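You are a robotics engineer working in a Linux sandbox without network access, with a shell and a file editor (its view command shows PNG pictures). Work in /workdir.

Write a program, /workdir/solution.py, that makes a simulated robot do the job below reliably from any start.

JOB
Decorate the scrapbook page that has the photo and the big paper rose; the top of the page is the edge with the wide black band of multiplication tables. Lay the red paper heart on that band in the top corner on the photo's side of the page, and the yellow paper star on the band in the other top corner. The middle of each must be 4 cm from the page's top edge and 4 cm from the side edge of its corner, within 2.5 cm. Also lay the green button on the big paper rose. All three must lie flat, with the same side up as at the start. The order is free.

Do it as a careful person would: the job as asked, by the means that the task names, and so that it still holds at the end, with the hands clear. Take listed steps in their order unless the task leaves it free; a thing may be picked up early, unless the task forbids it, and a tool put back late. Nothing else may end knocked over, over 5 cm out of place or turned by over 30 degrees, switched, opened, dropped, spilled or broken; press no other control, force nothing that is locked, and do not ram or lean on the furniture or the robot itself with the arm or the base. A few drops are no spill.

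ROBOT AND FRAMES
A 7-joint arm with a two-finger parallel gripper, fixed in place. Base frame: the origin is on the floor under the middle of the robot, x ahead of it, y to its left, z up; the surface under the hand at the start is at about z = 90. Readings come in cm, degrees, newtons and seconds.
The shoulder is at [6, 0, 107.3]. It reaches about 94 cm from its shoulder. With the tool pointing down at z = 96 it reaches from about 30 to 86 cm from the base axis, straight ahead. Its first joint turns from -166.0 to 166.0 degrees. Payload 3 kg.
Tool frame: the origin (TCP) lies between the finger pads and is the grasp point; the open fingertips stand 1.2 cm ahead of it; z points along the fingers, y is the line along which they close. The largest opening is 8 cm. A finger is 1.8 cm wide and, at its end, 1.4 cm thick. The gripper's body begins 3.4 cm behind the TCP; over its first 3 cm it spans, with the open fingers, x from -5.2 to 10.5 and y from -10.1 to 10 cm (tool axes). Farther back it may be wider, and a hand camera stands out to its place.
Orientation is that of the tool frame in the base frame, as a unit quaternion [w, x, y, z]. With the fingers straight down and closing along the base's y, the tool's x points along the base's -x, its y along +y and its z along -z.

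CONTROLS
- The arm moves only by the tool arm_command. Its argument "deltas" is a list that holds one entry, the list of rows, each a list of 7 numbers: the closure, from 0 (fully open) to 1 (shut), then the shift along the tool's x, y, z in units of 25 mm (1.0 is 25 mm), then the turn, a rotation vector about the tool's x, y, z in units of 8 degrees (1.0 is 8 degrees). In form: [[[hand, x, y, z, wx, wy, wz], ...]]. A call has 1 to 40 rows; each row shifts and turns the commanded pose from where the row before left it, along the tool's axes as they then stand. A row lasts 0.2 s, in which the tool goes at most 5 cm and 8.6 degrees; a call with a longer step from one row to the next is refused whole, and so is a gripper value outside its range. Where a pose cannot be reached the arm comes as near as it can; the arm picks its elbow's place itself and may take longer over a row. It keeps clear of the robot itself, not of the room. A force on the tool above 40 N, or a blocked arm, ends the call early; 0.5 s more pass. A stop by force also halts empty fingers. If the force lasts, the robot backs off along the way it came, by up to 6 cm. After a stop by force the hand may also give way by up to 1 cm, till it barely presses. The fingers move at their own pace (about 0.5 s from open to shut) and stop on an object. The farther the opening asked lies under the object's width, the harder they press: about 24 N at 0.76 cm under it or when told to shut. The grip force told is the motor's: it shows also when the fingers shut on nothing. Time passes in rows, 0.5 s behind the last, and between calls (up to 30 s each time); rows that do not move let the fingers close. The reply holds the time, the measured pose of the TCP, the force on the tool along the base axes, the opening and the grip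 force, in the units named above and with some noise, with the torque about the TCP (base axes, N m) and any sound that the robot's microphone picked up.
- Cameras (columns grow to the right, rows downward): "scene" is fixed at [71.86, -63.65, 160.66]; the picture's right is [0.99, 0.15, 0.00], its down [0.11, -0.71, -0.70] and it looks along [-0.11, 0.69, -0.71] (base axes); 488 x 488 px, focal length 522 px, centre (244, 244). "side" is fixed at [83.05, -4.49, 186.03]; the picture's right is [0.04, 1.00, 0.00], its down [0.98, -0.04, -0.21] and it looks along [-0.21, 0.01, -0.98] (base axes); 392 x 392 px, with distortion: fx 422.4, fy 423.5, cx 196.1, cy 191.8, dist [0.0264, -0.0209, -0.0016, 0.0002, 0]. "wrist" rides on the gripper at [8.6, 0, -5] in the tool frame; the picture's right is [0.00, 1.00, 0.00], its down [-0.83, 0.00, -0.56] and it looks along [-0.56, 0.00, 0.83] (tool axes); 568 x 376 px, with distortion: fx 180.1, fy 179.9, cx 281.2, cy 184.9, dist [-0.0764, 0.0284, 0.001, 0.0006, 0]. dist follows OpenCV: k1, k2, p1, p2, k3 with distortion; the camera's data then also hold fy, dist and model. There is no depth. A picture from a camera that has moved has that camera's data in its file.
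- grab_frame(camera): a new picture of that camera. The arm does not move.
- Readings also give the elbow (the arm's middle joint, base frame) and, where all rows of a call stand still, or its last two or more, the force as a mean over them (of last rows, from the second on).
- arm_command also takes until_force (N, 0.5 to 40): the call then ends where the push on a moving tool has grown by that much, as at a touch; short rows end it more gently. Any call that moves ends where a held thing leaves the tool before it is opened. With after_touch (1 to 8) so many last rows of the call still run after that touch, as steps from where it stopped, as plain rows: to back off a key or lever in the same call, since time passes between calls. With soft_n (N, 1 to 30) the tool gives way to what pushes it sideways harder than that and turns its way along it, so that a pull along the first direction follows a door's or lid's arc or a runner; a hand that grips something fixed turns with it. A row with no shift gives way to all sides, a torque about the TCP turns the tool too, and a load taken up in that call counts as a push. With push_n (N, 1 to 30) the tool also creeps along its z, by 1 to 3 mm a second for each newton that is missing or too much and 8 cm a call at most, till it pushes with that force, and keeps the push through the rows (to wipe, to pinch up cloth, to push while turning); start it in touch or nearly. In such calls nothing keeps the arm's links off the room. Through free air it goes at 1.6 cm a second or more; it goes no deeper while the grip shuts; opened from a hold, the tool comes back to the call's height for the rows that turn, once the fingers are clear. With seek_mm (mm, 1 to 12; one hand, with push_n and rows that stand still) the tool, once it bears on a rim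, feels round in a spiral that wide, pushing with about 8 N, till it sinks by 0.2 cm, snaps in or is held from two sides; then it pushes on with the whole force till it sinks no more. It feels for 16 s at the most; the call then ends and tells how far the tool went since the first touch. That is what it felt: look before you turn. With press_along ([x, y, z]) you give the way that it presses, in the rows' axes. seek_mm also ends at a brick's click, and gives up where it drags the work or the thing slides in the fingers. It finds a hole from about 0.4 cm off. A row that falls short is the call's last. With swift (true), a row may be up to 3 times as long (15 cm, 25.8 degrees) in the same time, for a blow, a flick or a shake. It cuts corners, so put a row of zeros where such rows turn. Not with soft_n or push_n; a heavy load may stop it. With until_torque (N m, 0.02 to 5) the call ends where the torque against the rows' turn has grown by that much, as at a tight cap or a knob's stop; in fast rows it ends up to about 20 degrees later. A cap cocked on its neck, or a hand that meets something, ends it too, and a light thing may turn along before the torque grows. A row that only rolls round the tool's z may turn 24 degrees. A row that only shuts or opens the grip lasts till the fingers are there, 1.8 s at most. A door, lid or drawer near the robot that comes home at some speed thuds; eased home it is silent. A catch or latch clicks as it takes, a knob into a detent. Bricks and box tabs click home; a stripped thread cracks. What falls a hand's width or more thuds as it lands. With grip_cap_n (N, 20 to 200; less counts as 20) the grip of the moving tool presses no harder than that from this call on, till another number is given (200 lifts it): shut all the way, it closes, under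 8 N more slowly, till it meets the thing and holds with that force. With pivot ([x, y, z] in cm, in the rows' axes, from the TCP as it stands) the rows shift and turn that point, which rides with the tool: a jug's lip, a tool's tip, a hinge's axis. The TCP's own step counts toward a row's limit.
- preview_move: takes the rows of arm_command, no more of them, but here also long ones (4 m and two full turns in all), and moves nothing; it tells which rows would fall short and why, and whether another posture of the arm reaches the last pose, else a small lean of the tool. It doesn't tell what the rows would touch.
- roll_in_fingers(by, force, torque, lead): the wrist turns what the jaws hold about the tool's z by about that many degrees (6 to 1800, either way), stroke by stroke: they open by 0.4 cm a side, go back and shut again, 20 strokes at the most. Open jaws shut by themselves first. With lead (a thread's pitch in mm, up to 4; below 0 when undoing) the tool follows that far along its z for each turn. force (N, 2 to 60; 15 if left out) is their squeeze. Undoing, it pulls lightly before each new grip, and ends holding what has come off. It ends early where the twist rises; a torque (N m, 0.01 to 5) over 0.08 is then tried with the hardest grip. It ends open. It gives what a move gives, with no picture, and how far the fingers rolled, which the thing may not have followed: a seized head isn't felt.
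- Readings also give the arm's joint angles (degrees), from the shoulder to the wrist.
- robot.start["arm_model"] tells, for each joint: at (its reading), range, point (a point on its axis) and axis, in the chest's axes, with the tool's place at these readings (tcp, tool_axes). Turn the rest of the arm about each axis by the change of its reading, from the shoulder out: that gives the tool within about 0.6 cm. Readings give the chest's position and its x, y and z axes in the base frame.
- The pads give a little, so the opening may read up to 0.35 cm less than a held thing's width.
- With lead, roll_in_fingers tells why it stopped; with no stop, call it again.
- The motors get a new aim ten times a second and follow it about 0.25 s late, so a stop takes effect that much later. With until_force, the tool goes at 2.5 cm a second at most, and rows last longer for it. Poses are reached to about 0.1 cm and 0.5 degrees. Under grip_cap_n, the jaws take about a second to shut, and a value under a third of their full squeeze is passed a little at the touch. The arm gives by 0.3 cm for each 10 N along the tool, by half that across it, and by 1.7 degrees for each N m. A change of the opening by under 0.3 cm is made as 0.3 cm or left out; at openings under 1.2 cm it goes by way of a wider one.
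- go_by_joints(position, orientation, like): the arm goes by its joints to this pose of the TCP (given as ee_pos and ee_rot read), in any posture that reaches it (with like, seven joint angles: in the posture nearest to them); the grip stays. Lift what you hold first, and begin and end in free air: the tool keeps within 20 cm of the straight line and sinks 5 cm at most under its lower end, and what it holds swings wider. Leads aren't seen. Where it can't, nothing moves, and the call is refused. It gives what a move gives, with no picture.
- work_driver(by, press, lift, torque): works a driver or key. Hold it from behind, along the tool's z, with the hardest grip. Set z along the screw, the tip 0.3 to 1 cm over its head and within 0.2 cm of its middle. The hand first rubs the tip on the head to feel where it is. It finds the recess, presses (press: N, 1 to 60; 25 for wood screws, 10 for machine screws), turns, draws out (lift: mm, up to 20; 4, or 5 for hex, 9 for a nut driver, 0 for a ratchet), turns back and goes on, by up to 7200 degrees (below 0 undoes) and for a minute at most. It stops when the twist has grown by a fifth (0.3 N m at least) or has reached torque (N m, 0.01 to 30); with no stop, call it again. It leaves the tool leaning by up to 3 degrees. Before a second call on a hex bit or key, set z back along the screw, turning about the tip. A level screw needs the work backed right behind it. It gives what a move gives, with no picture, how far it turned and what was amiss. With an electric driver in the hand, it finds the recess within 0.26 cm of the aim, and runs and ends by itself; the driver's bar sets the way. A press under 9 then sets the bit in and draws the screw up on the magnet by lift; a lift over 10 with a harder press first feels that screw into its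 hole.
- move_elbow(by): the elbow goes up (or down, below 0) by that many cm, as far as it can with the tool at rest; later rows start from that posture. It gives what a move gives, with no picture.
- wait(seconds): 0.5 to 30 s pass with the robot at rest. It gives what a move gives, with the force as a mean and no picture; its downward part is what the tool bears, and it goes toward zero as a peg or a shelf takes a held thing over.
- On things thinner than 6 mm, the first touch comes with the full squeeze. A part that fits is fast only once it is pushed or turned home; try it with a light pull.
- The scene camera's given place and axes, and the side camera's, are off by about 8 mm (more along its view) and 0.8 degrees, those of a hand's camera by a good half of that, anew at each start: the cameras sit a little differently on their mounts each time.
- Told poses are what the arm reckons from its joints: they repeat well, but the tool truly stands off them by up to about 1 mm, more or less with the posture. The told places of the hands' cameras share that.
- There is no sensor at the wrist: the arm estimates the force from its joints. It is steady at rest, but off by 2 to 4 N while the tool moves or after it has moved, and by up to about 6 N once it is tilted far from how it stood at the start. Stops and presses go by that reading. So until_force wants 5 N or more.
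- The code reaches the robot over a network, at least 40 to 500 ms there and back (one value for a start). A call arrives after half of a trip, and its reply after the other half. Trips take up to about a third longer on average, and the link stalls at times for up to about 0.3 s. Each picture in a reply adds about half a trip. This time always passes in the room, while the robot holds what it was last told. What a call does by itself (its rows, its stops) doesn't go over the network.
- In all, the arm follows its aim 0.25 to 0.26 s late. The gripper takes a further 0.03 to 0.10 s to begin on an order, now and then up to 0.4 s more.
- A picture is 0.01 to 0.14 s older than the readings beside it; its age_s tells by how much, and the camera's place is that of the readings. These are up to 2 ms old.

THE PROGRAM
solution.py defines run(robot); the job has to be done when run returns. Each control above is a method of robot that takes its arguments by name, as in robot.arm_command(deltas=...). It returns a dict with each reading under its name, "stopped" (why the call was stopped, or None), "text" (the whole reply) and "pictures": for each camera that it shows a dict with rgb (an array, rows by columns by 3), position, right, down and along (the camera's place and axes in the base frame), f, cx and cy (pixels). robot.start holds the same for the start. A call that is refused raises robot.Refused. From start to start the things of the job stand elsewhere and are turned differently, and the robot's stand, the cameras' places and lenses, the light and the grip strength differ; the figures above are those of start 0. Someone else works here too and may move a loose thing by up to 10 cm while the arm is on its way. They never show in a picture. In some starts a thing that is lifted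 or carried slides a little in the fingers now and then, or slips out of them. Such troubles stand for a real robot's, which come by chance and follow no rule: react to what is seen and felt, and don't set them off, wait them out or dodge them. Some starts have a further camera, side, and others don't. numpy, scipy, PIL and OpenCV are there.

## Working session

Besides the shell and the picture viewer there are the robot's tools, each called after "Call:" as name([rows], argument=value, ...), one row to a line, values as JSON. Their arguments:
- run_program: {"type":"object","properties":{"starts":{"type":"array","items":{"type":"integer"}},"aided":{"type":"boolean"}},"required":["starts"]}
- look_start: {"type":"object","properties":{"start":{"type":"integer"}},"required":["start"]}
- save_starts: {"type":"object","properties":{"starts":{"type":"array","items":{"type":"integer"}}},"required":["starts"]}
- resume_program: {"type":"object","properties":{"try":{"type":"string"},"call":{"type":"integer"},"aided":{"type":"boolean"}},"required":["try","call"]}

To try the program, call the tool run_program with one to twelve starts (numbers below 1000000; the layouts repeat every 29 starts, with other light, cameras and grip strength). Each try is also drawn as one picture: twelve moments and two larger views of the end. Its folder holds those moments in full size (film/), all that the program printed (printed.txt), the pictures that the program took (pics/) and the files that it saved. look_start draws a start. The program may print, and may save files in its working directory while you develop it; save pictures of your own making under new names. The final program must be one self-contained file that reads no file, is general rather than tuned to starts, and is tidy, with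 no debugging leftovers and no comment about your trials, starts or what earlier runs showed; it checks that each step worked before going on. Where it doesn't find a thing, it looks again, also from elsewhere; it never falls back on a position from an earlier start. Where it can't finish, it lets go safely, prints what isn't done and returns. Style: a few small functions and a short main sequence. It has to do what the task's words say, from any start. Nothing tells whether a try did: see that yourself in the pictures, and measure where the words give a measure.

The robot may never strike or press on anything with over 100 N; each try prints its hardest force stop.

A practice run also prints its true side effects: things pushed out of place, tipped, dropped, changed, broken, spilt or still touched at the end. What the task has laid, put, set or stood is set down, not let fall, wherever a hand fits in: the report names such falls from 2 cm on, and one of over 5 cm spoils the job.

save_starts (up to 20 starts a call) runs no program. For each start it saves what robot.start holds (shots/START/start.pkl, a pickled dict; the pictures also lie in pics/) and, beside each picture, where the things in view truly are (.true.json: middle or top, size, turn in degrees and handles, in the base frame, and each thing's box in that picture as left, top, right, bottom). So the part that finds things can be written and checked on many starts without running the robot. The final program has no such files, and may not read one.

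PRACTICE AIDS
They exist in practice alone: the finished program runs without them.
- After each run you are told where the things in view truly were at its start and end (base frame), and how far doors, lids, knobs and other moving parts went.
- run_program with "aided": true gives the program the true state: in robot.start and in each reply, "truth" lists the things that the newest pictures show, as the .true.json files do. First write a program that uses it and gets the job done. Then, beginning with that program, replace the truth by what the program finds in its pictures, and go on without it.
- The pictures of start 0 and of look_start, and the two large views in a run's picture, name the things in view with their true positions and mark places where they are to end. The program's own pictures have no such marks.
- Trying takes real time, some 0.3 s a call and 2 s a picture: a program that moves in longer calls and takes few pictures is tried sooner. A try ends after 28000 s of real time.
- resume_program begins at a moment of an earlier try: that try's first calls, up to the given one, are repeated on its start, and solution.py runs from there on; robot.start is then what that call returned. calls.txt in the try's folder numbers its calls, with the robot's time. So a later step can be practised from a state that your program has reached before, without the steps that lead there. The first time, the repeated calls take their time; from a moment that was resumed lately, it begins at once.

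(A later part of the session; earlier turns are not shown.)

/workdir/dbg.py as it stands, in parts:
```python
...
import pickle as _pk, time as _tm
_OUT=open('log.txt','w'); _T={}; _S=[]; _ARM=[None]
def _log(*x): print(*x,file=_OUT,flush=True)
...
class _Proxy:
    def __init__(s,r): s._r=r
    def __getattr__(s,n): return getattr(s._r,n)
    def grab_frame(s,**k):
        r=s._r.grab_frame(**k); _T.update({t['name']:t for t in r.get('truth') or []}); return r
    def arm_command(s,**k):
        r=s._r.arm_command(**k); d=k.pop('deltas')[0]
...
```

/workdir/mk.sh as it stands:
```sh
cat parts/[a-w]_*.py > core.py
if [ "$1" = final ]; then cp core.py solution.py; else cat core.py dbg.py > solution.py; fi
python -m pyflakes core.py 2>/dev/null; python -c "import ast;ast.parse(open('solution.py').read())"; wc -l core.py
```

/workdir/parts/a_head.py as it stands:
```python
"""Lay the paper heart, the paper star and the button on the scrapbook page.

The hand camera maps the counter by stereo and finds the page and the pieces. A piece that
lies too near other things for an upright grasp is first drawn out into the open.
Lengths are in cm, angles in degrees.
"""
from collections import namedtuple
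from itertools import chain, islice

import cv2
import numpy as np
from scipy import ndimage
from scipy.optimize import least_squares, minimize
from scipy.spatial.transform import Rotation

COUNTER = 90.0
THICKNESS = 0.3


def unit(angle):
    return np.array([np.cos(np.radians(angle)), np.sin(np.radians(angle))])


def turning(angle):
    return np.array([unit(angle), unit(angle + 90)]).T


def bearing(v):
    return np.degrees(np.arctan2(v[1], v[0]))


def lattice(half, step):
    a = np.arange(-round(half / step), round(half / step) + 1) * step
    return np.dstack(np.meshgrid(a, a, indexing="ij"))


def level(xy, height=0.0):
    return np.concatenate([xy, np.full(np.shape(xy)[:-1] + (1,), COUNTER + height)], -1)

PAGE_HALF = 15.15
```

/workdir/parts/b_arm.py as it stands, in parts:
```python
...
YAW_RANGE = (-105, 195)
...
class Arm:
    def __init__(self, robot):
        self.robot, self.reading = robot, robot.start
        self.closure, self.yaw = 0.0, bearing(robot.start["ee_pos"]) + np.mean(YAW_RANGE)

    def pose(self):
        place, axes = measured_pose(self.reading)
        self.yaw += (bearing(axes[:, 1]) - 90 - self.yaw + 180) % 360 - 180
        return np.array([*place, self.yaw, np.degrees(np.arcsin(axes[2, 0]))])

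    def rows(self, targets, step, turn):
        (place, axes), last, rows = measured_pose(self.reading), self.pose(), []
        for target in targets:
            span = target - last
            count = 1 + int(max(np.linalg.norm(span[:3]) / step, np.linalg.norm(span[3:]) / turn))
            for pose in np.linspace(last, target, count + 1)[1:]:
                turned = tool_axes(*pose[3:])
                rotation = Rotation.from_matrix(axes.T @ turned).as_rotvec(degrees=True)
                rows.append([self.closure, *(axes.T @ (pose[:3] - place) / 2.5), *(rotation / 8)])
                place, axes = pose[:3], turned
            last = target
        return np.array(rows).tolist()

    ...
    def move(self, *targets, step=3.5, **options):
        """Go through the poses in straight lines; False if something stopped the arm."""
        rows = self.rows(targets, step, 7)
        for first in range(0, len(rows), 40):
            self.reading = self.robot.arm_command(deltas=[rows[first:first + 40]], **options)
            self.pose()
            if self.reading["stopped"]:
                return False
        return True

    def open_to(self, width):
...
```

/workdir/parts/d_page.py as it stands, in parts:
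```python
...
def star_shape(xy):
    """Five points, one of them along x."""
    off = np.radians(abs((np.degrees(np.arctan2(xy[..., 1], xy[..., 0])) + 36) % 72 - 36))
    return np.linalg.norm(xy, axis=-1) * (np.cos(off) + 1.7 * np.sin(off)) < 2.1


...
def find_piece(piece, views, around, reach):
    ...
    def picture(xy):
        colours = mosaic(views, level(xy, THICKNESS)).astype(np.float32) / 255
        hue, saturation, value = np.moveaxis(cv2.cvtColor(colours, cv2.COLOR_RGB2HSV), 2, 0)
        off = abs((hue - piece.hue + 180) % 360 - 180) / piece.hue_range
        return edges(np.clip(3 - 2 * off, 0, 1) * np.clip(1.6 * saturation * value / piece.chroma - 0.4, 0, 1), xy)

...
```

Call:
run_program(starts=[16,11], aided=true)

```text
start 16: the program ran to its end; ended at 5459 s after 14284 calls; force stops 0; side effects: none; picture: runs/011_start16/film.png
truly, at the start (base frame, cm): paper heart middle [55.3, -27.8, 90.1], turned -150.0 degrees; scrapbook page middle [85.0, 0.0, 90.0], turned 90.0 degrees; paper star middle [55.1, -2.2, 90.1], turned -149.0 degrees; button middle [65.7, 8.8, 90.1], turned -59.0 degrees; paper rose middle [83.9, -2.1, 90.3], turned 90.0 degrees; hole punch lever middle [47.5, 25.1, 95.8], turned to -0.0 degrees (shut 0.0, open 16.0); hole punch middle [46.5, 25.0, 91.9], turned 95.0 degrees; tags drawer middle [46.0, 7.9, 97.0], slid to 0.0 (shut 0.0, open 7.5); water glass middle [45.0, 40.0, 94.6], turned 90.0 degrees; scraps drawer middle [46.0, 7.9, 92.0], slid to 0.0 (shut 0.0, open 7.5); gems drawer middle [46.0, 0.0, 97.0], slid to 0.0 (shut 0.0, open 7.5); trim chest middle [45.3, 0.0, 95.2], turned 90.0 degrees; tiny paper scrap middle [61.7, 20.6, 90.0], turned 90.0 degrees; spares drawer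 middle [46.0, 0.0, 92.0], slid to 0.0 (shut 0.0, open 7.5); large paper scrap middle [66.2, 27.8, 90.2], turned 90.0 degrees; checked paper scrap middle [67.0, 23.0, 90.2], turned 90.0 degrees
truly, at the end (base frame, cm): paper heart middle [74.0, 10.9, 90.2], turned -155.0 degrees; scrapbook page middle [85.0, 0.0, 90.0], turned 90.0 degrees; paper star middle [55.1, -2.2, 90.1], turned -149.0 degrees; button middle [65.7, 8.8, 90.1], turned -59.0 degrees; paper rose middle [83.9, -2.1, 90.3], turned 90.0 degrees; gems drawer middle [46.0, 0.0, 97.0], slid to 0.0 (shut 0.0, open 7.5); buttons drawer middle [46.0, -7.9, 97.0], slid to 0.0 (shut 0.0, open 7.5); trim chest middle [45.3, 0.0, 95.2], turned 90.0 degrees; tags drawer middle [46.0, 7.9, 97.0], slid to 0.0 (shut 0.0, open 7.5); spares drawer middle [46.0, 0.0, 92.0], slid to 0.0 (shut 0.0, open 7.5); studs drawer middle [46.0, -7.9, 92.0], slid to 0.0 (shut 0.0, open 7.5); scraps drawer middle [46.0, 7.9, 92.0], slid to 0.0 (shut 0.0, open 7.5); tape runner middle [60.9, -18.2, 90.8], turned 12.0 degrees; tiny paper scrap middle [61.7, 20.6, 90.0], turned 90.0 degrees; hole punch lever middle [47.5, 25.1, 95.8], turned to -0.0 degrees (shut 0.0, open 16.0); checked paper scrap middle [67.0, 23.0, 90.2], turned 90.0 degrees
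truly, parts that move: hole punch lever turns from 0 (shut) to 16 (open) degrees: -0 at the start, -0 to -0 on the way, -0 at the end; tags drawer slides from 0 (shut) to 75 (open) mm: 0 at the start, 0 to 0 on the way, 0 at the end; scraps drawer slides from 0 (shut) to 75 (open) mm: 0 at the start, 0 to 0 on the way, 0 at the end; gems drawer slides from 0 (shut) to 75 (open) mm: 0 at the start, 0 to 0 on the way, 0 at the end; spares drawer slides from 0 (shut) to 75 (open) mm: 0 at the start, 0 to 0 on the way, 0 at the end; buttons drawer slides from 0 (shut) to 75 (open) mm: 0 at the start, 0 to 0 on the way, 0 at the end; studs drawer slides from 0 (shut) to 75 (open) mm: 0 at the start, 0 to 0 on the way, 0 at the end; pearl mist pump slides from 0 (shut) to 5 (open) mm: -0 at the start, -0 to -0 on the way, -0 at the end
Moving the star: the hand met something on the way down.
The star is nowhere to be seen.
The button is nowhere to be seen.
The heart is nowhere to be seen.
The star is nowhere to be seen.
The button is nowhere to be seen.
The heart is nowhere to be seen.
The star is nowhere to be seen.
The button is nowhere to be seen.
Not in its place: heart, star, button

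start 11: the program ran to its end; ended at 3586 s after 13084 calls; force stops 0; side effects: none; picture: runs/011_start11/film.png
truly, at the start (base frame, cm): paper heart middle [43.3, 19.3, 90.1], turned 145.0 degrees; scrapbook page middle [56.6, 63.6, 90.0], turned 135.0 degrees; paper star middle [30.3, 62.1, 90.1], turned 119.0 degrees; button middle [18.4, 47.7, 90.1], turned 78.0 degrees; paper rose middle [57.3, 61.3, 90.3], turned 135.0 degrees; tags drawer middle [23.4, 41.6, 97.0], slid to 0.0 (shut 0.0, open 7.5); hole punch lever middle [12.3, 54.9, 95.8], turned to -0.0 degrees (shut 0.0, open 16.0); gems drawer middle [29.0, 36.0, 97.0], slid to 0.0 (shut 0.0, open 7.5); hole punch middle [11.7, 54.1, 91.9], turned 140.0 degrees; scraps drawer middle [23.4, 41.6, 92.0], slid to 0.0 (shut 0.0, open 7.5); trim chest middle [28.5, 35.6, 95.2], turned 135.0 degrees; spares drawer middle [29.0, 36.0, 92.0], slid to 0.0 (shut 0.0, open 7.5); tiny paper scrap middle [25.6, 61.7, 90.0], turned 135.0 degrees; buttons drawer middle [34.5, 30.5, 97.0], slid to 0.0 (shut 0.0, open 7.5); water glass middle [0.0, 63.6, 94.6], turned 135.0 degrees; checked paper scrap middle [27.6, 67.2, 90.2], turned 135.0 degrees
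truly, at the end (base frame, cm): paper heart middle [40.5, 63.9, 90.2], turned 146.0 degrees; scrapbook page middle [56.6, 63.7, 90.0], turned 135.0 degrees; paper star middle [56.5, 47.8, 90.2], turned 119.0 degrees; button middle [18.4, 47.7, 90.1], turned 78.0 degrees; paper rose middle [57.3, 61.4, 90.3], turned 135.0 degrees; hole punch lever middle [12.3, 54.9, 95.8], turned to -0.0 degrees (shut 0.0, open 16.0); tags drawer middle [23.4, 41.6, 97.0], slid to 0.0 (shut 0.0, open 7.5); hole punch middle [11.7, 54.1, 91.9], turned 140.0 degrees; scraps drawer middle [23.4, 41.6, 92.0], slid to 0.0 (shut 0.0, open 7.5); tiny paper scrap middle [25.6, 61.7, 90.0], turned 135.0 degrees; gems drawer middle [29.0, 36.0, 97.0], slid to 0.0 (shut 0.0, open 7.5); trim chest middle [28.5, 35.6, 95.2], turned 135.0 degrees; checked paper scrap middle [27.6, 67.2, 90.2], turned 135.0 degrees; large paper scrap middle [23.6, 70.0, 90.2], turned 135.0 degrees; spares drawer middle [29.0, 36.0, 92.0], slid to 0.0 (shut 0.0, open 7.5); curved paper scrap middle [29.6, 69.1, 90.2], turned 135.0 degrees
truly, parts that move: tags drawer slides from 0 (shut) to 75 (open) mm: 0 at the start, 0 to 0 on the way, 0 at the end; hole punch lever turns from 0 (shut) to 16 (open) degrees: -0 at the start, -0 to -0 on the way, -0 at the end; gems drawer slides from 0 (shut) to 75 (open) mm: 0 at the start, 0 to 0 on the way, 0 at the end; scraps drawer slides from 0 (shut) to 75 (open) mm: 0 at the start, 0 to 0 on the way, 0 at the end; spares drawer slides from 0 (shut) to 75 (open) mm: 0 at the start, 0 to 0 on the way, 0 at the end; buttons drawer slides from 0 (shut) to 75 (open) mm: 0 at the start, 0 to 0 on the way, 0 at the end; studs drawer slides from 0 (shut) to 75 (open) mm: 0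 at the start, 0 to 0 on the way, 0 at the end; pearl mist pump slides from 0 (shut) to 5 (open) mm: -0 at the start, -0 to -0 on the way, -0 at the end
Moving the button: it isn't seen where it lay.
Moving the button: the hand met something on the way down.
The button is nowhere to be seen.
The heart is nowhere to be seen.
The star is nowhere to be seen.
The button is nowhere to be seen.
The heart is nowhere to be seen.
The star is nowhere to be seen.
The button is nowhere to be seen.
Not in its place: heart, star, button
```

```bash
cd /workdir; head -52 runs/011_start16/log.txt | cut -c1-230; echo; grep -n -A22 "TRANSFER.*None" runs/011_start11/log.txt | cut -c1-230 | head -30
```

```text
  page 1 0.8 [84.54  0.54] 1.8 -1
scan [76.55  0.29]  9 t 42.6 cpu 3
  page 9 0.83 [85.1  -0.12] 0.0 1
  find heart 9 36 0.98 [-29.79 -27.6 ] 210 err [0.04 0.06]
scan [ 55.34 -27.74] [-29.79 -27.6 ] 9 t 76.4 cpu 17
  find heart 9 6 0.96 [-29.83 -27.66] 210 err [-0.01  0.  ]
     cmd 4 {'until_force': 10} 94.1 [55.27, -27.37, 97.26] w 4.65 0.0 F [-1.0, -0.8, -0.3] elb 136.9 
  find heart 1 3 0.99 [-29.83 -27.65] 210 err [-0.01  0.01]
  TRANSFER [-29.83 -27.18   1.2  -14.64   0.  ] 3.5 clr 2.4 route [-29.83 -27.18   3.9  -14.64   0.  ] [-20.49 -12.25   3.9  -14.64   0.  ] [-11.15  11.63   3.9  -14.64   0.  ] [6.4, 11.5, -36.3, 121.9, 8.9, 49.0, -20.8]
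     cmd 6 {'until_force': 7} 97.6 [55.29, -27.36, 92.25] w 4.65 0.0 F [1.3, -0.6, 0.3] elb 135.48 
     cmd 12 {'until_force': 6} 100.5 [55.26, -27.32, 91.22] w 4.65 0.0 F [1.2, 0.3, 2.0] elb 135.23 stopped in row 11: the force on the tool changed by as much as was ask
   touch True [-0.03  0.    0.02  0.12 -0.13]
     cmd 2 {'grip_cap_n': 20} 102.4 [55.28, -27.29, 91.23] w 3.42 18.9 F [1.6, 0.3, 0.7] elb 135.2 
     cmd 7 {} 104.7 [55.27, -27.32, 93.85] w 3.42 19.2 F [0.2, 0.2, -0.2] elb 136.01 
     cmd 40 {'until_force': 12} 121.1 [72.66, 7.77, 93.88] w 3.42 18.3 F [-1.0, -0.9, -0.5] elb 130.41 
     cmd 4 {'until_force': 12} 123.5 [74.11, 11.33, 93.86] w 3.42 18.9 F [0.5, -1.0, 0.1] elb 129.0 
     cmd 2 {'until_force': 7} 125.0 [74.09, 11.39, 92.22] w 3.42 18.5 F [0.0, -1.0, -0.2] elb 128.5 
     cmd 12 {'until_force': 6} 127.8 [74.13, 11.38, 91.29] w 3.42 19.0 F [-0.7, -1.6, 1.4] elb 128.1 stopped in row 10: the force on the tool changed by as much as was ask
   touch True [ 0.02  0.05  0.09 -0.11 -0.04]
     cmd 2 {'grip_cap_n': 20} 129.0 [74.13, 11.38, 91.3] w 4.71 0.0 F [-0.6, -1.4, 1.2] elb 128.1 
  -> None
  find star 9 36 0.94 [-30.12  -1.86] 12 err [-0.01  0.03]
scan [54.99 -2.  ] [-30.12  -1.86] 9 t 156.9 cpu 26
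  find star 9 6 0.97 [-30.12  -1.83] 13 err [-0.01  0.06]
     cmd 40 {'until_force': 10} 177.1 [55.52, -1.8, 107.63] w 5.17 0.1 F [-0.2, -2.1, -1.4] elb 112.49 
     cmd 12 {'until_force': 10} 178.1 [55.52, -1.8, 107.62] w 5.17 0.1 F [-0.3, -2.1, -1.4] elb 112.49 
  find star 1 3 0.98 [-30.16  -1.86] 13 err [-0.05  0.02]
  TRANSFER [-29.56  -1.7    1.49 192.56 -30.  ] 4.0 clr 1.08 route [-29.56  -1.7    1.99 192.56 -30.  ] [-26.62  -2.33   1.99 192.56 -30.  ] [-59.9, 87.5, 117.3, 116.5, -89.6, 140.6, -208.7]
     cmd 40 {'until_force': 7} 179.7 [55.52, -1.8, 107.62] w 5.17 0.1 F [-0.2, -2.0, -1.4] elb 112.49 
     cmd 2 {'until_force': 7} 180.8 [55.52, -1.8, 107.62] w 5.17 0.0 F [0.1, -1.9, -1.5] elb 112.49 
     cmd 40 {'until_force': 6} 189.6 [55.47, -1.72, 107.54] w 5.17 0.1 F [0.3, -2.3, -1.0] elb 111.29 
     cmd 40 {'until_force': 6} 198.4 [55.47, -1.71, 107.54] w 5.17 0.0 F [0.4, -2.3, -1.1] elb 111.29 
     cmd 33 {'until_force': 6} 205.9 [55.47, -1.72, 107.54] w 5.17 0.0 F [0.2, -2.3, -1.1] elb 111.29 
   touch False [  -0.07    0.12   16.05 -292.8     0.04]
  -> the hand met something on the way down
     cmd 2 {} 207.1 [55.37, -1.76, 108.59] w 5.17 0.0 F [0.1, -2.6, -0.2] elb 111.59 
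  find star 9 36 0.97 [-30.12  -1.83] 13 err [-0.01  0.06]
     cmd 2 {'grip_cap_n': 20} 210.8 [55.38, -1.77, 108.66] w 0.47 0.0 F [0.1, -3.0, -0.3] elb 111.59 
scan [54.98 -1.97] [-30.12  -1.83] 0 t 210.8 cpu 28
  find star 9 36 0.97 [-30.12  -1.83] 13 err [-0.01  0.06]
  find star 9 36 0.94 [-30.12  -1.86] 12 err [-0.01  0.03]
  find star 9 36 0.97 [-30.07  -1.84] 13 err [0.04 0.05]
  find star 1 40 0.99 [-29.97  -1.48] 13 err [0.13 0.41]
  find star 1 40 0.91 [-30.73  -0.61] 13 err [-0.63  1.28]
  find star 1 36 0.32 [-37.04 -54.41] 53 err [ -6.89 -52.53]
  find star 1 36 0.43 [-33.99  -6.11] 32 err [-3.88 -4.23]
  find star 1 36 0.35 [-36.89 -44.63] 2 err [ -6.75 -42.75]
  find star 1 36 0.38 [-37.04 -54.2 ] 43 err [ -6.9  -52.32]
  find star 1 36 0.91 [-30.12  -1.9 ] 12 err [-0.02 -0.02]
  find star 1 36 0.89 [-30.11  -1.83] 13 err [-0.    0.05]
  find star 1 36 0.34 [-32.12   7.74] 35 err [-2.02  9.63]
  find star 1 36 0.92 [-30.09  -1.84] 13 err [0.01 0.05]

57:  TRANSFER [-33.    18.04   1.57 -80.02   5.  ] None clr 0.1 route [-33.    18.04   1.57 -80.02   5.  ] [-22.82  17.5    1.57 -80.02   5.  ] [-16.4, -27.0, 81.3, 117.9, 33.3, 66.8, 118.9]
58-   touch False [ -0.01   0.02  17.25 327.21  -0.1 ]
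59-  -> the hand met something on the way down
60-  find button 9 36 0.98 [-38.29  15.8 ] 0 err [-0.02  0.01]
61-scan [18.38 47.71] [-38.29  15.8 ] 0 t 302.6 cpu 49
62-  find button 9 36 0.98 [-38.29  15.8 ] 0 err [-0.02  0.01]
63-  find button 9 36 0.98 [-38.26  15.77] 2 err [0.02 0.01]
64-  find button 9 36 0.97 [-38.2   15.75] 2 err [0.08 0.04]
65-  find button 9 36 0.5 [-49.84  16.12] 21 err [-8.41 -7.94]
66-  find button 9 36 0.43 [ 3.82 35.3 ] 20 err [15.95 43.58]
67-  find button 1 40 0.94 [-39.73  15.63] 2 err [-0.92 -1.12]
68-  find button 1 40 0.95 [-38.26  15.64] 1 err [ 0.12 -0.08]
69-  find button 1 36 0.65 [-38.03  55.53] 2 err [-27.94  28.28]
70-  find button 1 36 0.96 [-38.31  15.81] 3 err [-0.04  0.01]
71-  find button 1 36 0.98 [-38.25  15.8 ] 2 err [0.01 0.04]
72-  find button 1 36 0.96 [-38.25  15.71] 2 err [ 0.07 -0.02]
73-  find button 1 36 0.8 [-38.29  15.7 ] 35 err [ 0.05 -0.06]
74-  find button 1 36 0.49 [-12.52  28.16] 16 err [ 9.45 26.98]
75-  find button 1 36 0.98 [-38.33  15.84] 1 err [-0.07  0.01]
76-  find button 1 36 0.98 [-38.3   15.81] 2 err [-0.04  0.01]
77-  find button 1 36 0.94 [-38.22  15.76] 3 err [0.06 0.04]
78-  find button 1 36 0.14 [-38.32  15.82] 0 err [-0.06  0.01]
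79-scan [-9.54 75.98] [-38.03  55.53] 0 t 337.6 cpu 56
```

```bash
cd /workdir && python - <<'E'
s=open('parts/b_arm.py').read()
s=s.replace('''        self.robot, self.reading = robot, robot.start
        self.closure, self.yaw = 0.0, bearing(robot.start["ee_pos"]) + np.mean(YAW_RANGE)
''','''        self.robot, self.reading, self.closure = robot, robot.start, 0.0
''')
s=s.replace('''        self.yaw += (bearing(axes[:, 1]) - 90 - self.yaw + 180) % 360 - 180
        return np.array([*place, self.yaw, np.degrees(np.arcsin(axes[2, 0]))])
''','''        roughly = bearing(place) - self.reading["joint angles"][6]
        yaw = roughly + wrapped(bearing(axes[:, 1]) - 90 - roughly)
        return np.array([*place, yaw, np.degrees(np.arcsin(axes[2, 0]))])
''')
s=s.replace('''False if something stopped the arm."""''','''False if the arm was stopped or fell short."""''')
s=s.replace('''            self.pose()
            if self.reading["stopped"]:
                return False
        return True
''','''            if self.reading["stopped"]:
                return False
        return np.all(abs(self.pose() - targets[-1]) < (1, 1, 1, 3, 3))
''')
open('parts/b_arm.py','w').write(s)
s=open('parts/a_head.py').read()
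s=s.replace('''def lattice(''','''def wrapped(angle, period=360):
    return (angle + period / 2) % period - period / 2


def lattice(''')
s=s.replace("\nPAGE_HALF = 15.15\n","").replace("THICKNESS = 0.3\n","THICKNESS = 0.3\nPAGE_HALF = 15.15\n")
open('parts/a_head.py','w').write(s.rstrip()+"\n\n")
s=open('parts/d_page.py').read()
s=s.replace("abs((hue - piece.hue + 180) % 360 - 180)","abs(wrapped(hue - piece.hue))").replace("abs((np.degrees(np.arctan2(xy[..., 1], xy[..., 0])) + 36) % 72 - 36)","abs(wrapped(np.degrees(np.arctan2(xy[..., 1], xy[..., 0])), 72))")
open('parts/d_page.py','w').write(s)
s=open('dbg.py').read()
s=s.replace("    def __getattr__(s,n): return getattr(s._r,n)","""    def __getattr__(s,n):
        _N[0]+=n=='preview_move'
        if _N[0]>600 or len(_S)>24: raise RuntimeError('debug cap')
        return getattr(s._r,n)""").replace("_ARM=[None]","_N=[0]")
open('dbg.py','w').write(s)
E
sh mk.sh; rm -rf runs/011_start*/pics runs/011_start*/dump.pkl; df -h . | tail -1
```

```text
728 core.py
/dev/vda        252G  1.8G   80G   3% /
```

Call:
run_program(starts=[16,11], aided=true)

```text
start 16: the program crashed; ended at 1149 s after 1072 calls; force stops 0; side effects: none; picture: runs/012_start16/film.png
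truly, at the start (base frame, cm): paper heart middle [55.3, -27.8, 90.1], turned -150.0 degrees; scrapbook page middle [85.0, 0.0, 90.0], turned 90.0 degrees; paper star middle [55.1, -2.2, 90.1], turned -149.0 degrees; button middle [65.7, 8.8, 90.1], turned -59.0 degrees; paper rose middle [83.9, -2.1, 90.3], turned 90.0 degrees; hole punch lever middle [47.5, 25.1, 95.8], turned to -0.0 degrees (shut 0.0, open 16.0); hole punch middle [46.5, 25.0, 91.9], turned 95.0 degrees; tags drawer middle [46.0, 7.9, 97.0], slid to 0.0 (shut 0.0, open 7.5); water glass middle [45.0, 40.0, 94.6], turned 90.0 degrees; scraps drawer middle [46.0, 7.9, 92.0], slid to 0.0 (shut 0.0, open 7.5); gems drawer middle [46.0, 0.0, 97.0], slid to 0.0 (shut 0.0, open 7.5); trim chest middle [45.3, 0.0, 95.2], turned 90.0 degrees; tiny paper scrap middle [61.7, 20.6, 90.0], turned 90.0 degrees; spares drawer middle [46.0, 0.0, 92.0], slid to 0.0 (shut 0.0, open 7.5); large paper scrap middle [66.2, 27.8, 90.2], turned 90.0 degrees; checked paper scrap middle [67.0, 23.0, 90.2], turned 90.0 degrees
truly, at the end (base frame, cm): paper heart middle [73.9, 10.8, 90.2], turned -154.0 degrees; scrapbook page middle [85.0, -0.1, 90.0], turned 90.0 degrees; paper star middle [74.1, -11.4, 90.2], turned -149.0 degrees; button middle [81.9, -1.3, 90.7], turned -59.0 degrees; paper rose middle [83.9, -2.2, 90.4], turned 90.0 degrees; gems drawer middle [46.0, 0.0, 97.0], slid to 0.0 (shut 0.0, open 7.5); buttons drawer middle [46.0, -7.9, 97.0], slid to 0.0 (shut 0.0, open 7.5); trim chest middle [45.3, 0.0, 95.2], turned 90.0 degrees; tags drawer middle [46.0, 7.9, 97.0], slid to 0.0 (shut 0.0, open 7.5); spares drawer middle [46.0, 0.0, 92.0], slid to 0.0 (shut 0.0, open 7.5); studs drawer middle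 [46.0, -7.9, 92.0], slid to 0.0 (shut 0.0, open 7.5); scraps drawer middle [46.0, 7.9, 92.0], slid to 0.0 (shut 0.0, open 7.5); tape runner middle [60.9, -18.2, 90.8], turned 12.0 degrees; tiny paper scrap middle [61.7, 20.6, 90.0], turned 90.0 degrees; hole punch lever middle [47.5, 25.1, 95.8], turned to -0.0 degrees (shut 0.0, open 16.0); checked paper scrap middle [67.0, 23.0, 90.2], turned 90.0 degrees
truly, parts that move: hole punch lever turns from 0 (shut) to 16 (open) degrees: -0 at the start, -0 to -0 on the way, -0 at the end; tags drawer slides from 0 (shut) to 75 (open) mm: 0 at the start, 0 to 0 on the way, 0 at the end; scraps drawer slides from 0 (shut) to 75 (open) mm: 0 at the start, 0 to 0 on the way, 0 at the end; gems drawer slides from 0 (shut) to 75 (open) mm: 0 at the start, 0 to 0 on the way, 0 at the end; spares drawer slides from 0 (shut) to 75 (open) mm: 0 at the start, 0 to 0 on the way, 0 at the end; buttons drawer slides from 0 (shut) to 75 (open) mm: 0 at the start, 0 to 0 on the way, 0 at the end; studs drawer slides from 0 (shut) to 75 (open) mm: 0 at the start, 0 to 0 on the way, 0 at the end; pearl mist pump slides from 0 (shut) to 5 (open) mm: -0 at the start, -0 to -0 on the way, -0 at the end
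^^^^^^^^^^^^
  File "solution.py", line 746, in __getattr__
    if _N[0]>600 or len(_S)>24: raise RuntimeError('debug cap')
                                ^^^^^^^^^^^^^^^^^^^^^^^^^^^^^^^
RuntimeError: debug cap

During handling of the above exception, another exception occurred:

Traceback (most recent call last):
  File "solution.py", line 775, in run
    try: _run(_Proxy(robot))
         ~~~~^^^^^^^^^^^^^^^
  File "solution.py", line 724, in run
    bring(arm, survey, piece)
    ~~~~~^^^^^^^^^^^^^^^^^^^^
  File "solution.py", line 684, in bring
    found, views = survey.locate(piece)
                   ~~~~~~~~~~~~~^^^^^^^
  File "solution.py", line 642, in locate
    return self.search(hints, lambda views, spot: find_piece(piece, views, spot, 6), piece.sure)
           ~~~~~~~~~~~^^^^^^^^^^^^^^^^^^^^^^^^^^^^^^^^^^^^^^^^^^^^^^^^^^^^^^^^^^^^^^^^^^^^^^^^^^
  File "solution.py", line 609, in search
    views = self.scan(spot)
  File "solution.py", line 757, in scan
    _SV[0]=s; v=_scan(s,c); _log('scan',c,_pf(c) if s.page else '',len(v or []),'t',s.arm.reading['t'],'cpu',round(_tm.process_time())); _S.append((c,v and [dict(vars(x),clear=np.packbits(x.clear)) for x in v])); return v
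                ~~~~~^^^^^
  File "solution.py", line 588, in scan
    if self.go_to_view(centre + 8.5 * turning(bearing(centre)) @ station, wish)]
       ~~~~~~~~~~~~~~~^^^^^^^^^^^^^^^^^^^^^^^^^^^^^^^^^^^^^^^^^^^^^^^^^^^^^^^^^
  File "solution.py", line 578, in go_to_view
    way = wrist_allows(pose, yaw) and self.arm.way_over(pose)
                                      ~~~~~~~~~~~~~~~~~^^^^^^
  File "solution.py", line 104, in way_over
    return next((way for way in ([over], [*drawn_in, over]) if self.reaches(*way, *targets)), None)
  File "solution.py", line 104, in <genexpr>
    return next((way for way in ([over], [*drawn_in, over]) if self.reaches(*way, *targets)), None)
                                                               ~~~~~~~~~~~~^^^^^^^^^^^^^^^^
  File "solution.py", line 96, in reaches
    except self.robot.Refused:
           ^^^^^^^^^^^^^^^^^^
  File "solution.py", line 746, in __getattr__
    if _N[0]>600 or len(_S)>24: raise RuntimeError('debug cap')
                                ^^^^^^^^^^^^^^^^^^^^^^^^^^^^^^^
RuntimeError: debug cap

start 11: the program crashed; ended at 1257 s after 1179 calls; force stops 1, the hardest at 40 N; side effects: none; picture: runs/012_start11/film.png
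truly, at the start (base frame, cm): paper heart middle [43.3, 19.3, 90.1], turned 145.0 degrees; scrapbook page middle [56.6, 63.6, 90.0], turned 135.0 degrees; paper star middle [30.3, 62.1, 90.1], turned 119.0 degrees; button middle [18.4, 47.7, 90.1], turned 78.0 degrees; paper rose middle [57.3, 61.3, 90.3], turned 135.0 degrees; tags drawer middle [23.4, 41.6, 97.0], slid to 0.0 (shut 0.0, open 7.5); hole punch lever middle [12.3, 54.9, 95.8], turned to -0.0 degrees (shut 0.0, open 16.0); gems drawer middle [29.0, 36.0, 97.0], slid to 0.0 (shut 0.0, open 7.5); hole punch middle [11.7, 54.1, 91.9], turned 140.0 degrees; scraps drawer middle [23.4, 41.6, 92.0], slid to 0.0 (shut 0.0, open 7.5); trim chest middle [28.5, 35.6, 95.2], turned 135.0 degrees; spares drawer middle [29.0, 36.0, 92.0], slid to 0.0 (shut 0.0, open 7.5); tiny paper scrap middle [25.6, 61.7, 90.0], turned 135.0 degrees; buttons drawer middle [34.5, 30.5, 97.0], slid to 0.0 (shut 0.0, open 7.5); water glass middle [0.0, 63.6, 94.6], turned 135.0 degrees; checked paper scrap middle [27.6, 67.2, 90.2], turned 135.0 degrees
truly, at the end (base frame, cm): paper heart middle [41.0, 64.0, 90.2], turned 146.0 degrees; scrapbook page middle [57.1, 63.9, 90.0], turned 135.0 degrees; paper star middle [57.1, 48.1, 90.2], turned 127.0 degrees; button middle [55.6, 60.5, 90.7], turned 46.0 degrees; paper rose middle [57.8, 61.6, 90.4], turned 135.0 degrees; hole punch lever middle [12.3, 54.8, 95.8], turned to -0.0 degrees (shut 0.0, open 16.0); water glass middle [0.0, 63.6, 94.6], turned 135.0 degrees; hole punch middle [11.6, 54.0, 91.9], turned 140.0 degrees; lid of the black ink pad middle [9.6, 77.1, 91.3], turned -97.0 degrees; large paper scrap middle [23.6, 70.0, 90.2], turned 135.0 degrees; tiny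 paper scrap middle [25.6, 61.7, 90.0], turned 135.0 degrees; red checked paper scrap middle [20.1, 74.0, 90.2], turned 135.0 degrees; sponge middle [-9.2, 77.1, 91.6]; tags drawer middle [23.4, 41.6, 97.0], slid to 0.0 (shut 0.0, open 7.5); clear cap middle [25.2, 80.0, 100.2], turned 83.0 degrees; pearl mist pump middle [25.2, 80.0, 100.3], slid to -0.0 (shut 0.0, open 0.5)
truly, parts that move: tags drawer slides from 0 (shut) to 75 (open) mm: 0 at the start, 0 to 0 on the way, 0 at the end; hole punch lever turns from 0 (shut) to 16 (open) degrees: -0 at the start, -0 to -0 on the way, -0 at the end; gems drawer slides from 0 (shut) to 75 (open) mm: 0 at the start, 0 to 0 on the way, 0 at the end; scraps drawer slides from 0 (shut) to 75 (open) mm: 0 at the start, 0 to 0 on the way, 0 at the end; spares drawer slides from 0 (shut) to 75 (open) mm: 0 at the start, 0 to 0 on the way, 0 at the end; buttons drawer slides from 0 (shut) to 75 (open) mm: 0 at the start, 0 to 0 on the way, 0 at the end; studs drawer slides from 0 (shut) to 75 (open) mm: 0 at the start, 0 to 0 on the way, 0 at the end; pearl mist pump slides from 0 (shut) to 5 (open) mm: -0 at the start, -0 to -0 on the way, -0 at the end
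^^^^^^^^^^^^
  File "solution.py", line 746, in __getattr__
    if _N[0]>600 or len(_S)>24: raise RuntimeError('debug cap')
                                ^^^^^^^^^^^^^^^^^^^^^^^^^^^^^^^
RuntimeError: debug cap

During handling of the above exception, another exception occurred:

Traceback (most recent call last):
  File "solution.py", line 775, in run
    try: _run(_Proxy(robot))
         ~~~~^^^^^^^^^^^^^^^
  File "solution.py", line 724, in run
    bring(arm, survey, piece)
    ~~~~~^^^^^^^^^^^^^^^^^^^^
  File "solution.py", line 684, in bring
    found, views = survey.locate(piece)
                   ~~~~~~~~~~~~~^^^^^^^
  File "solution.py", line 642, in locate
    return self.search(hints, lambda views, spot: find_piece(piece, views, spot, 6), piece.sure)
           ~~~~~~~~~~~^^^^^^^^^^^^^^^^^^^^^^^^^^^^^^^^^^^^^^^^^^^^^^^^^^^^^^^^^^^^^^^^^^^^^^^^^^
  File "solution.py", line 609, in search
    views = self.scan(spot)
  File "solution.py", line 757, in scan
    _SV[0]=s; v=_scan(s,c); _log('scan',c,_pf(c) if s.page else '',len(v or []),'t',s.arm.reading['t'],'cpu',round(_tm.process_time())); _S.append((c,v and [dict(vars(x),clear=np.packbits(x.clear)) for x in v])); return v
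                ~~~~~^^^^^
  File "solution.py", line 588, in scan
    if self.go_to_view(centre + 8.5 * turning(bearing(centre)) @ station, wish)]
       ~~~~~~~~~~~~~~~^^^^^^^^^^^^^^^^^^^^^^^^^^^^^^^^^^^^^^^^^^^^^^^^^^^^^^^^^
  File "solution.py", line 578, in go_to_view
    way = wrist_allows(pose, yaw) and self.arm.way_over(pose)
                                      ~~~~~~~~~~~~~~~~~^^^^^^
  File "solution.py", line 104, in way_over
    return next((way for way in ([over], [*drawn_in, over]) if self.reaches(*way, *targets)), None)
  File "solution.py", line 104, in <genexpr>
    return next((way for way in ([over], [*drawn_in, over]) if self.reaches(*way, *targets)), None)
                                                               ~~~~~~~~~~~~^^^^^^^^^^^^^^^^
  File "solution.py", line 96, in reaches
    except self.robot.Refused:
           ^^^^^^^^^^^^^^^^^^
  File "solution.py", line 746, in __getattr__
    if _N[0]>600 or len(_S)>24: raise RuntimeError('debug cap')
                                ^^^^^^^^^^^^^^^^^^^^^^^^^^^^^^^
RuntimeError: debug cap
```

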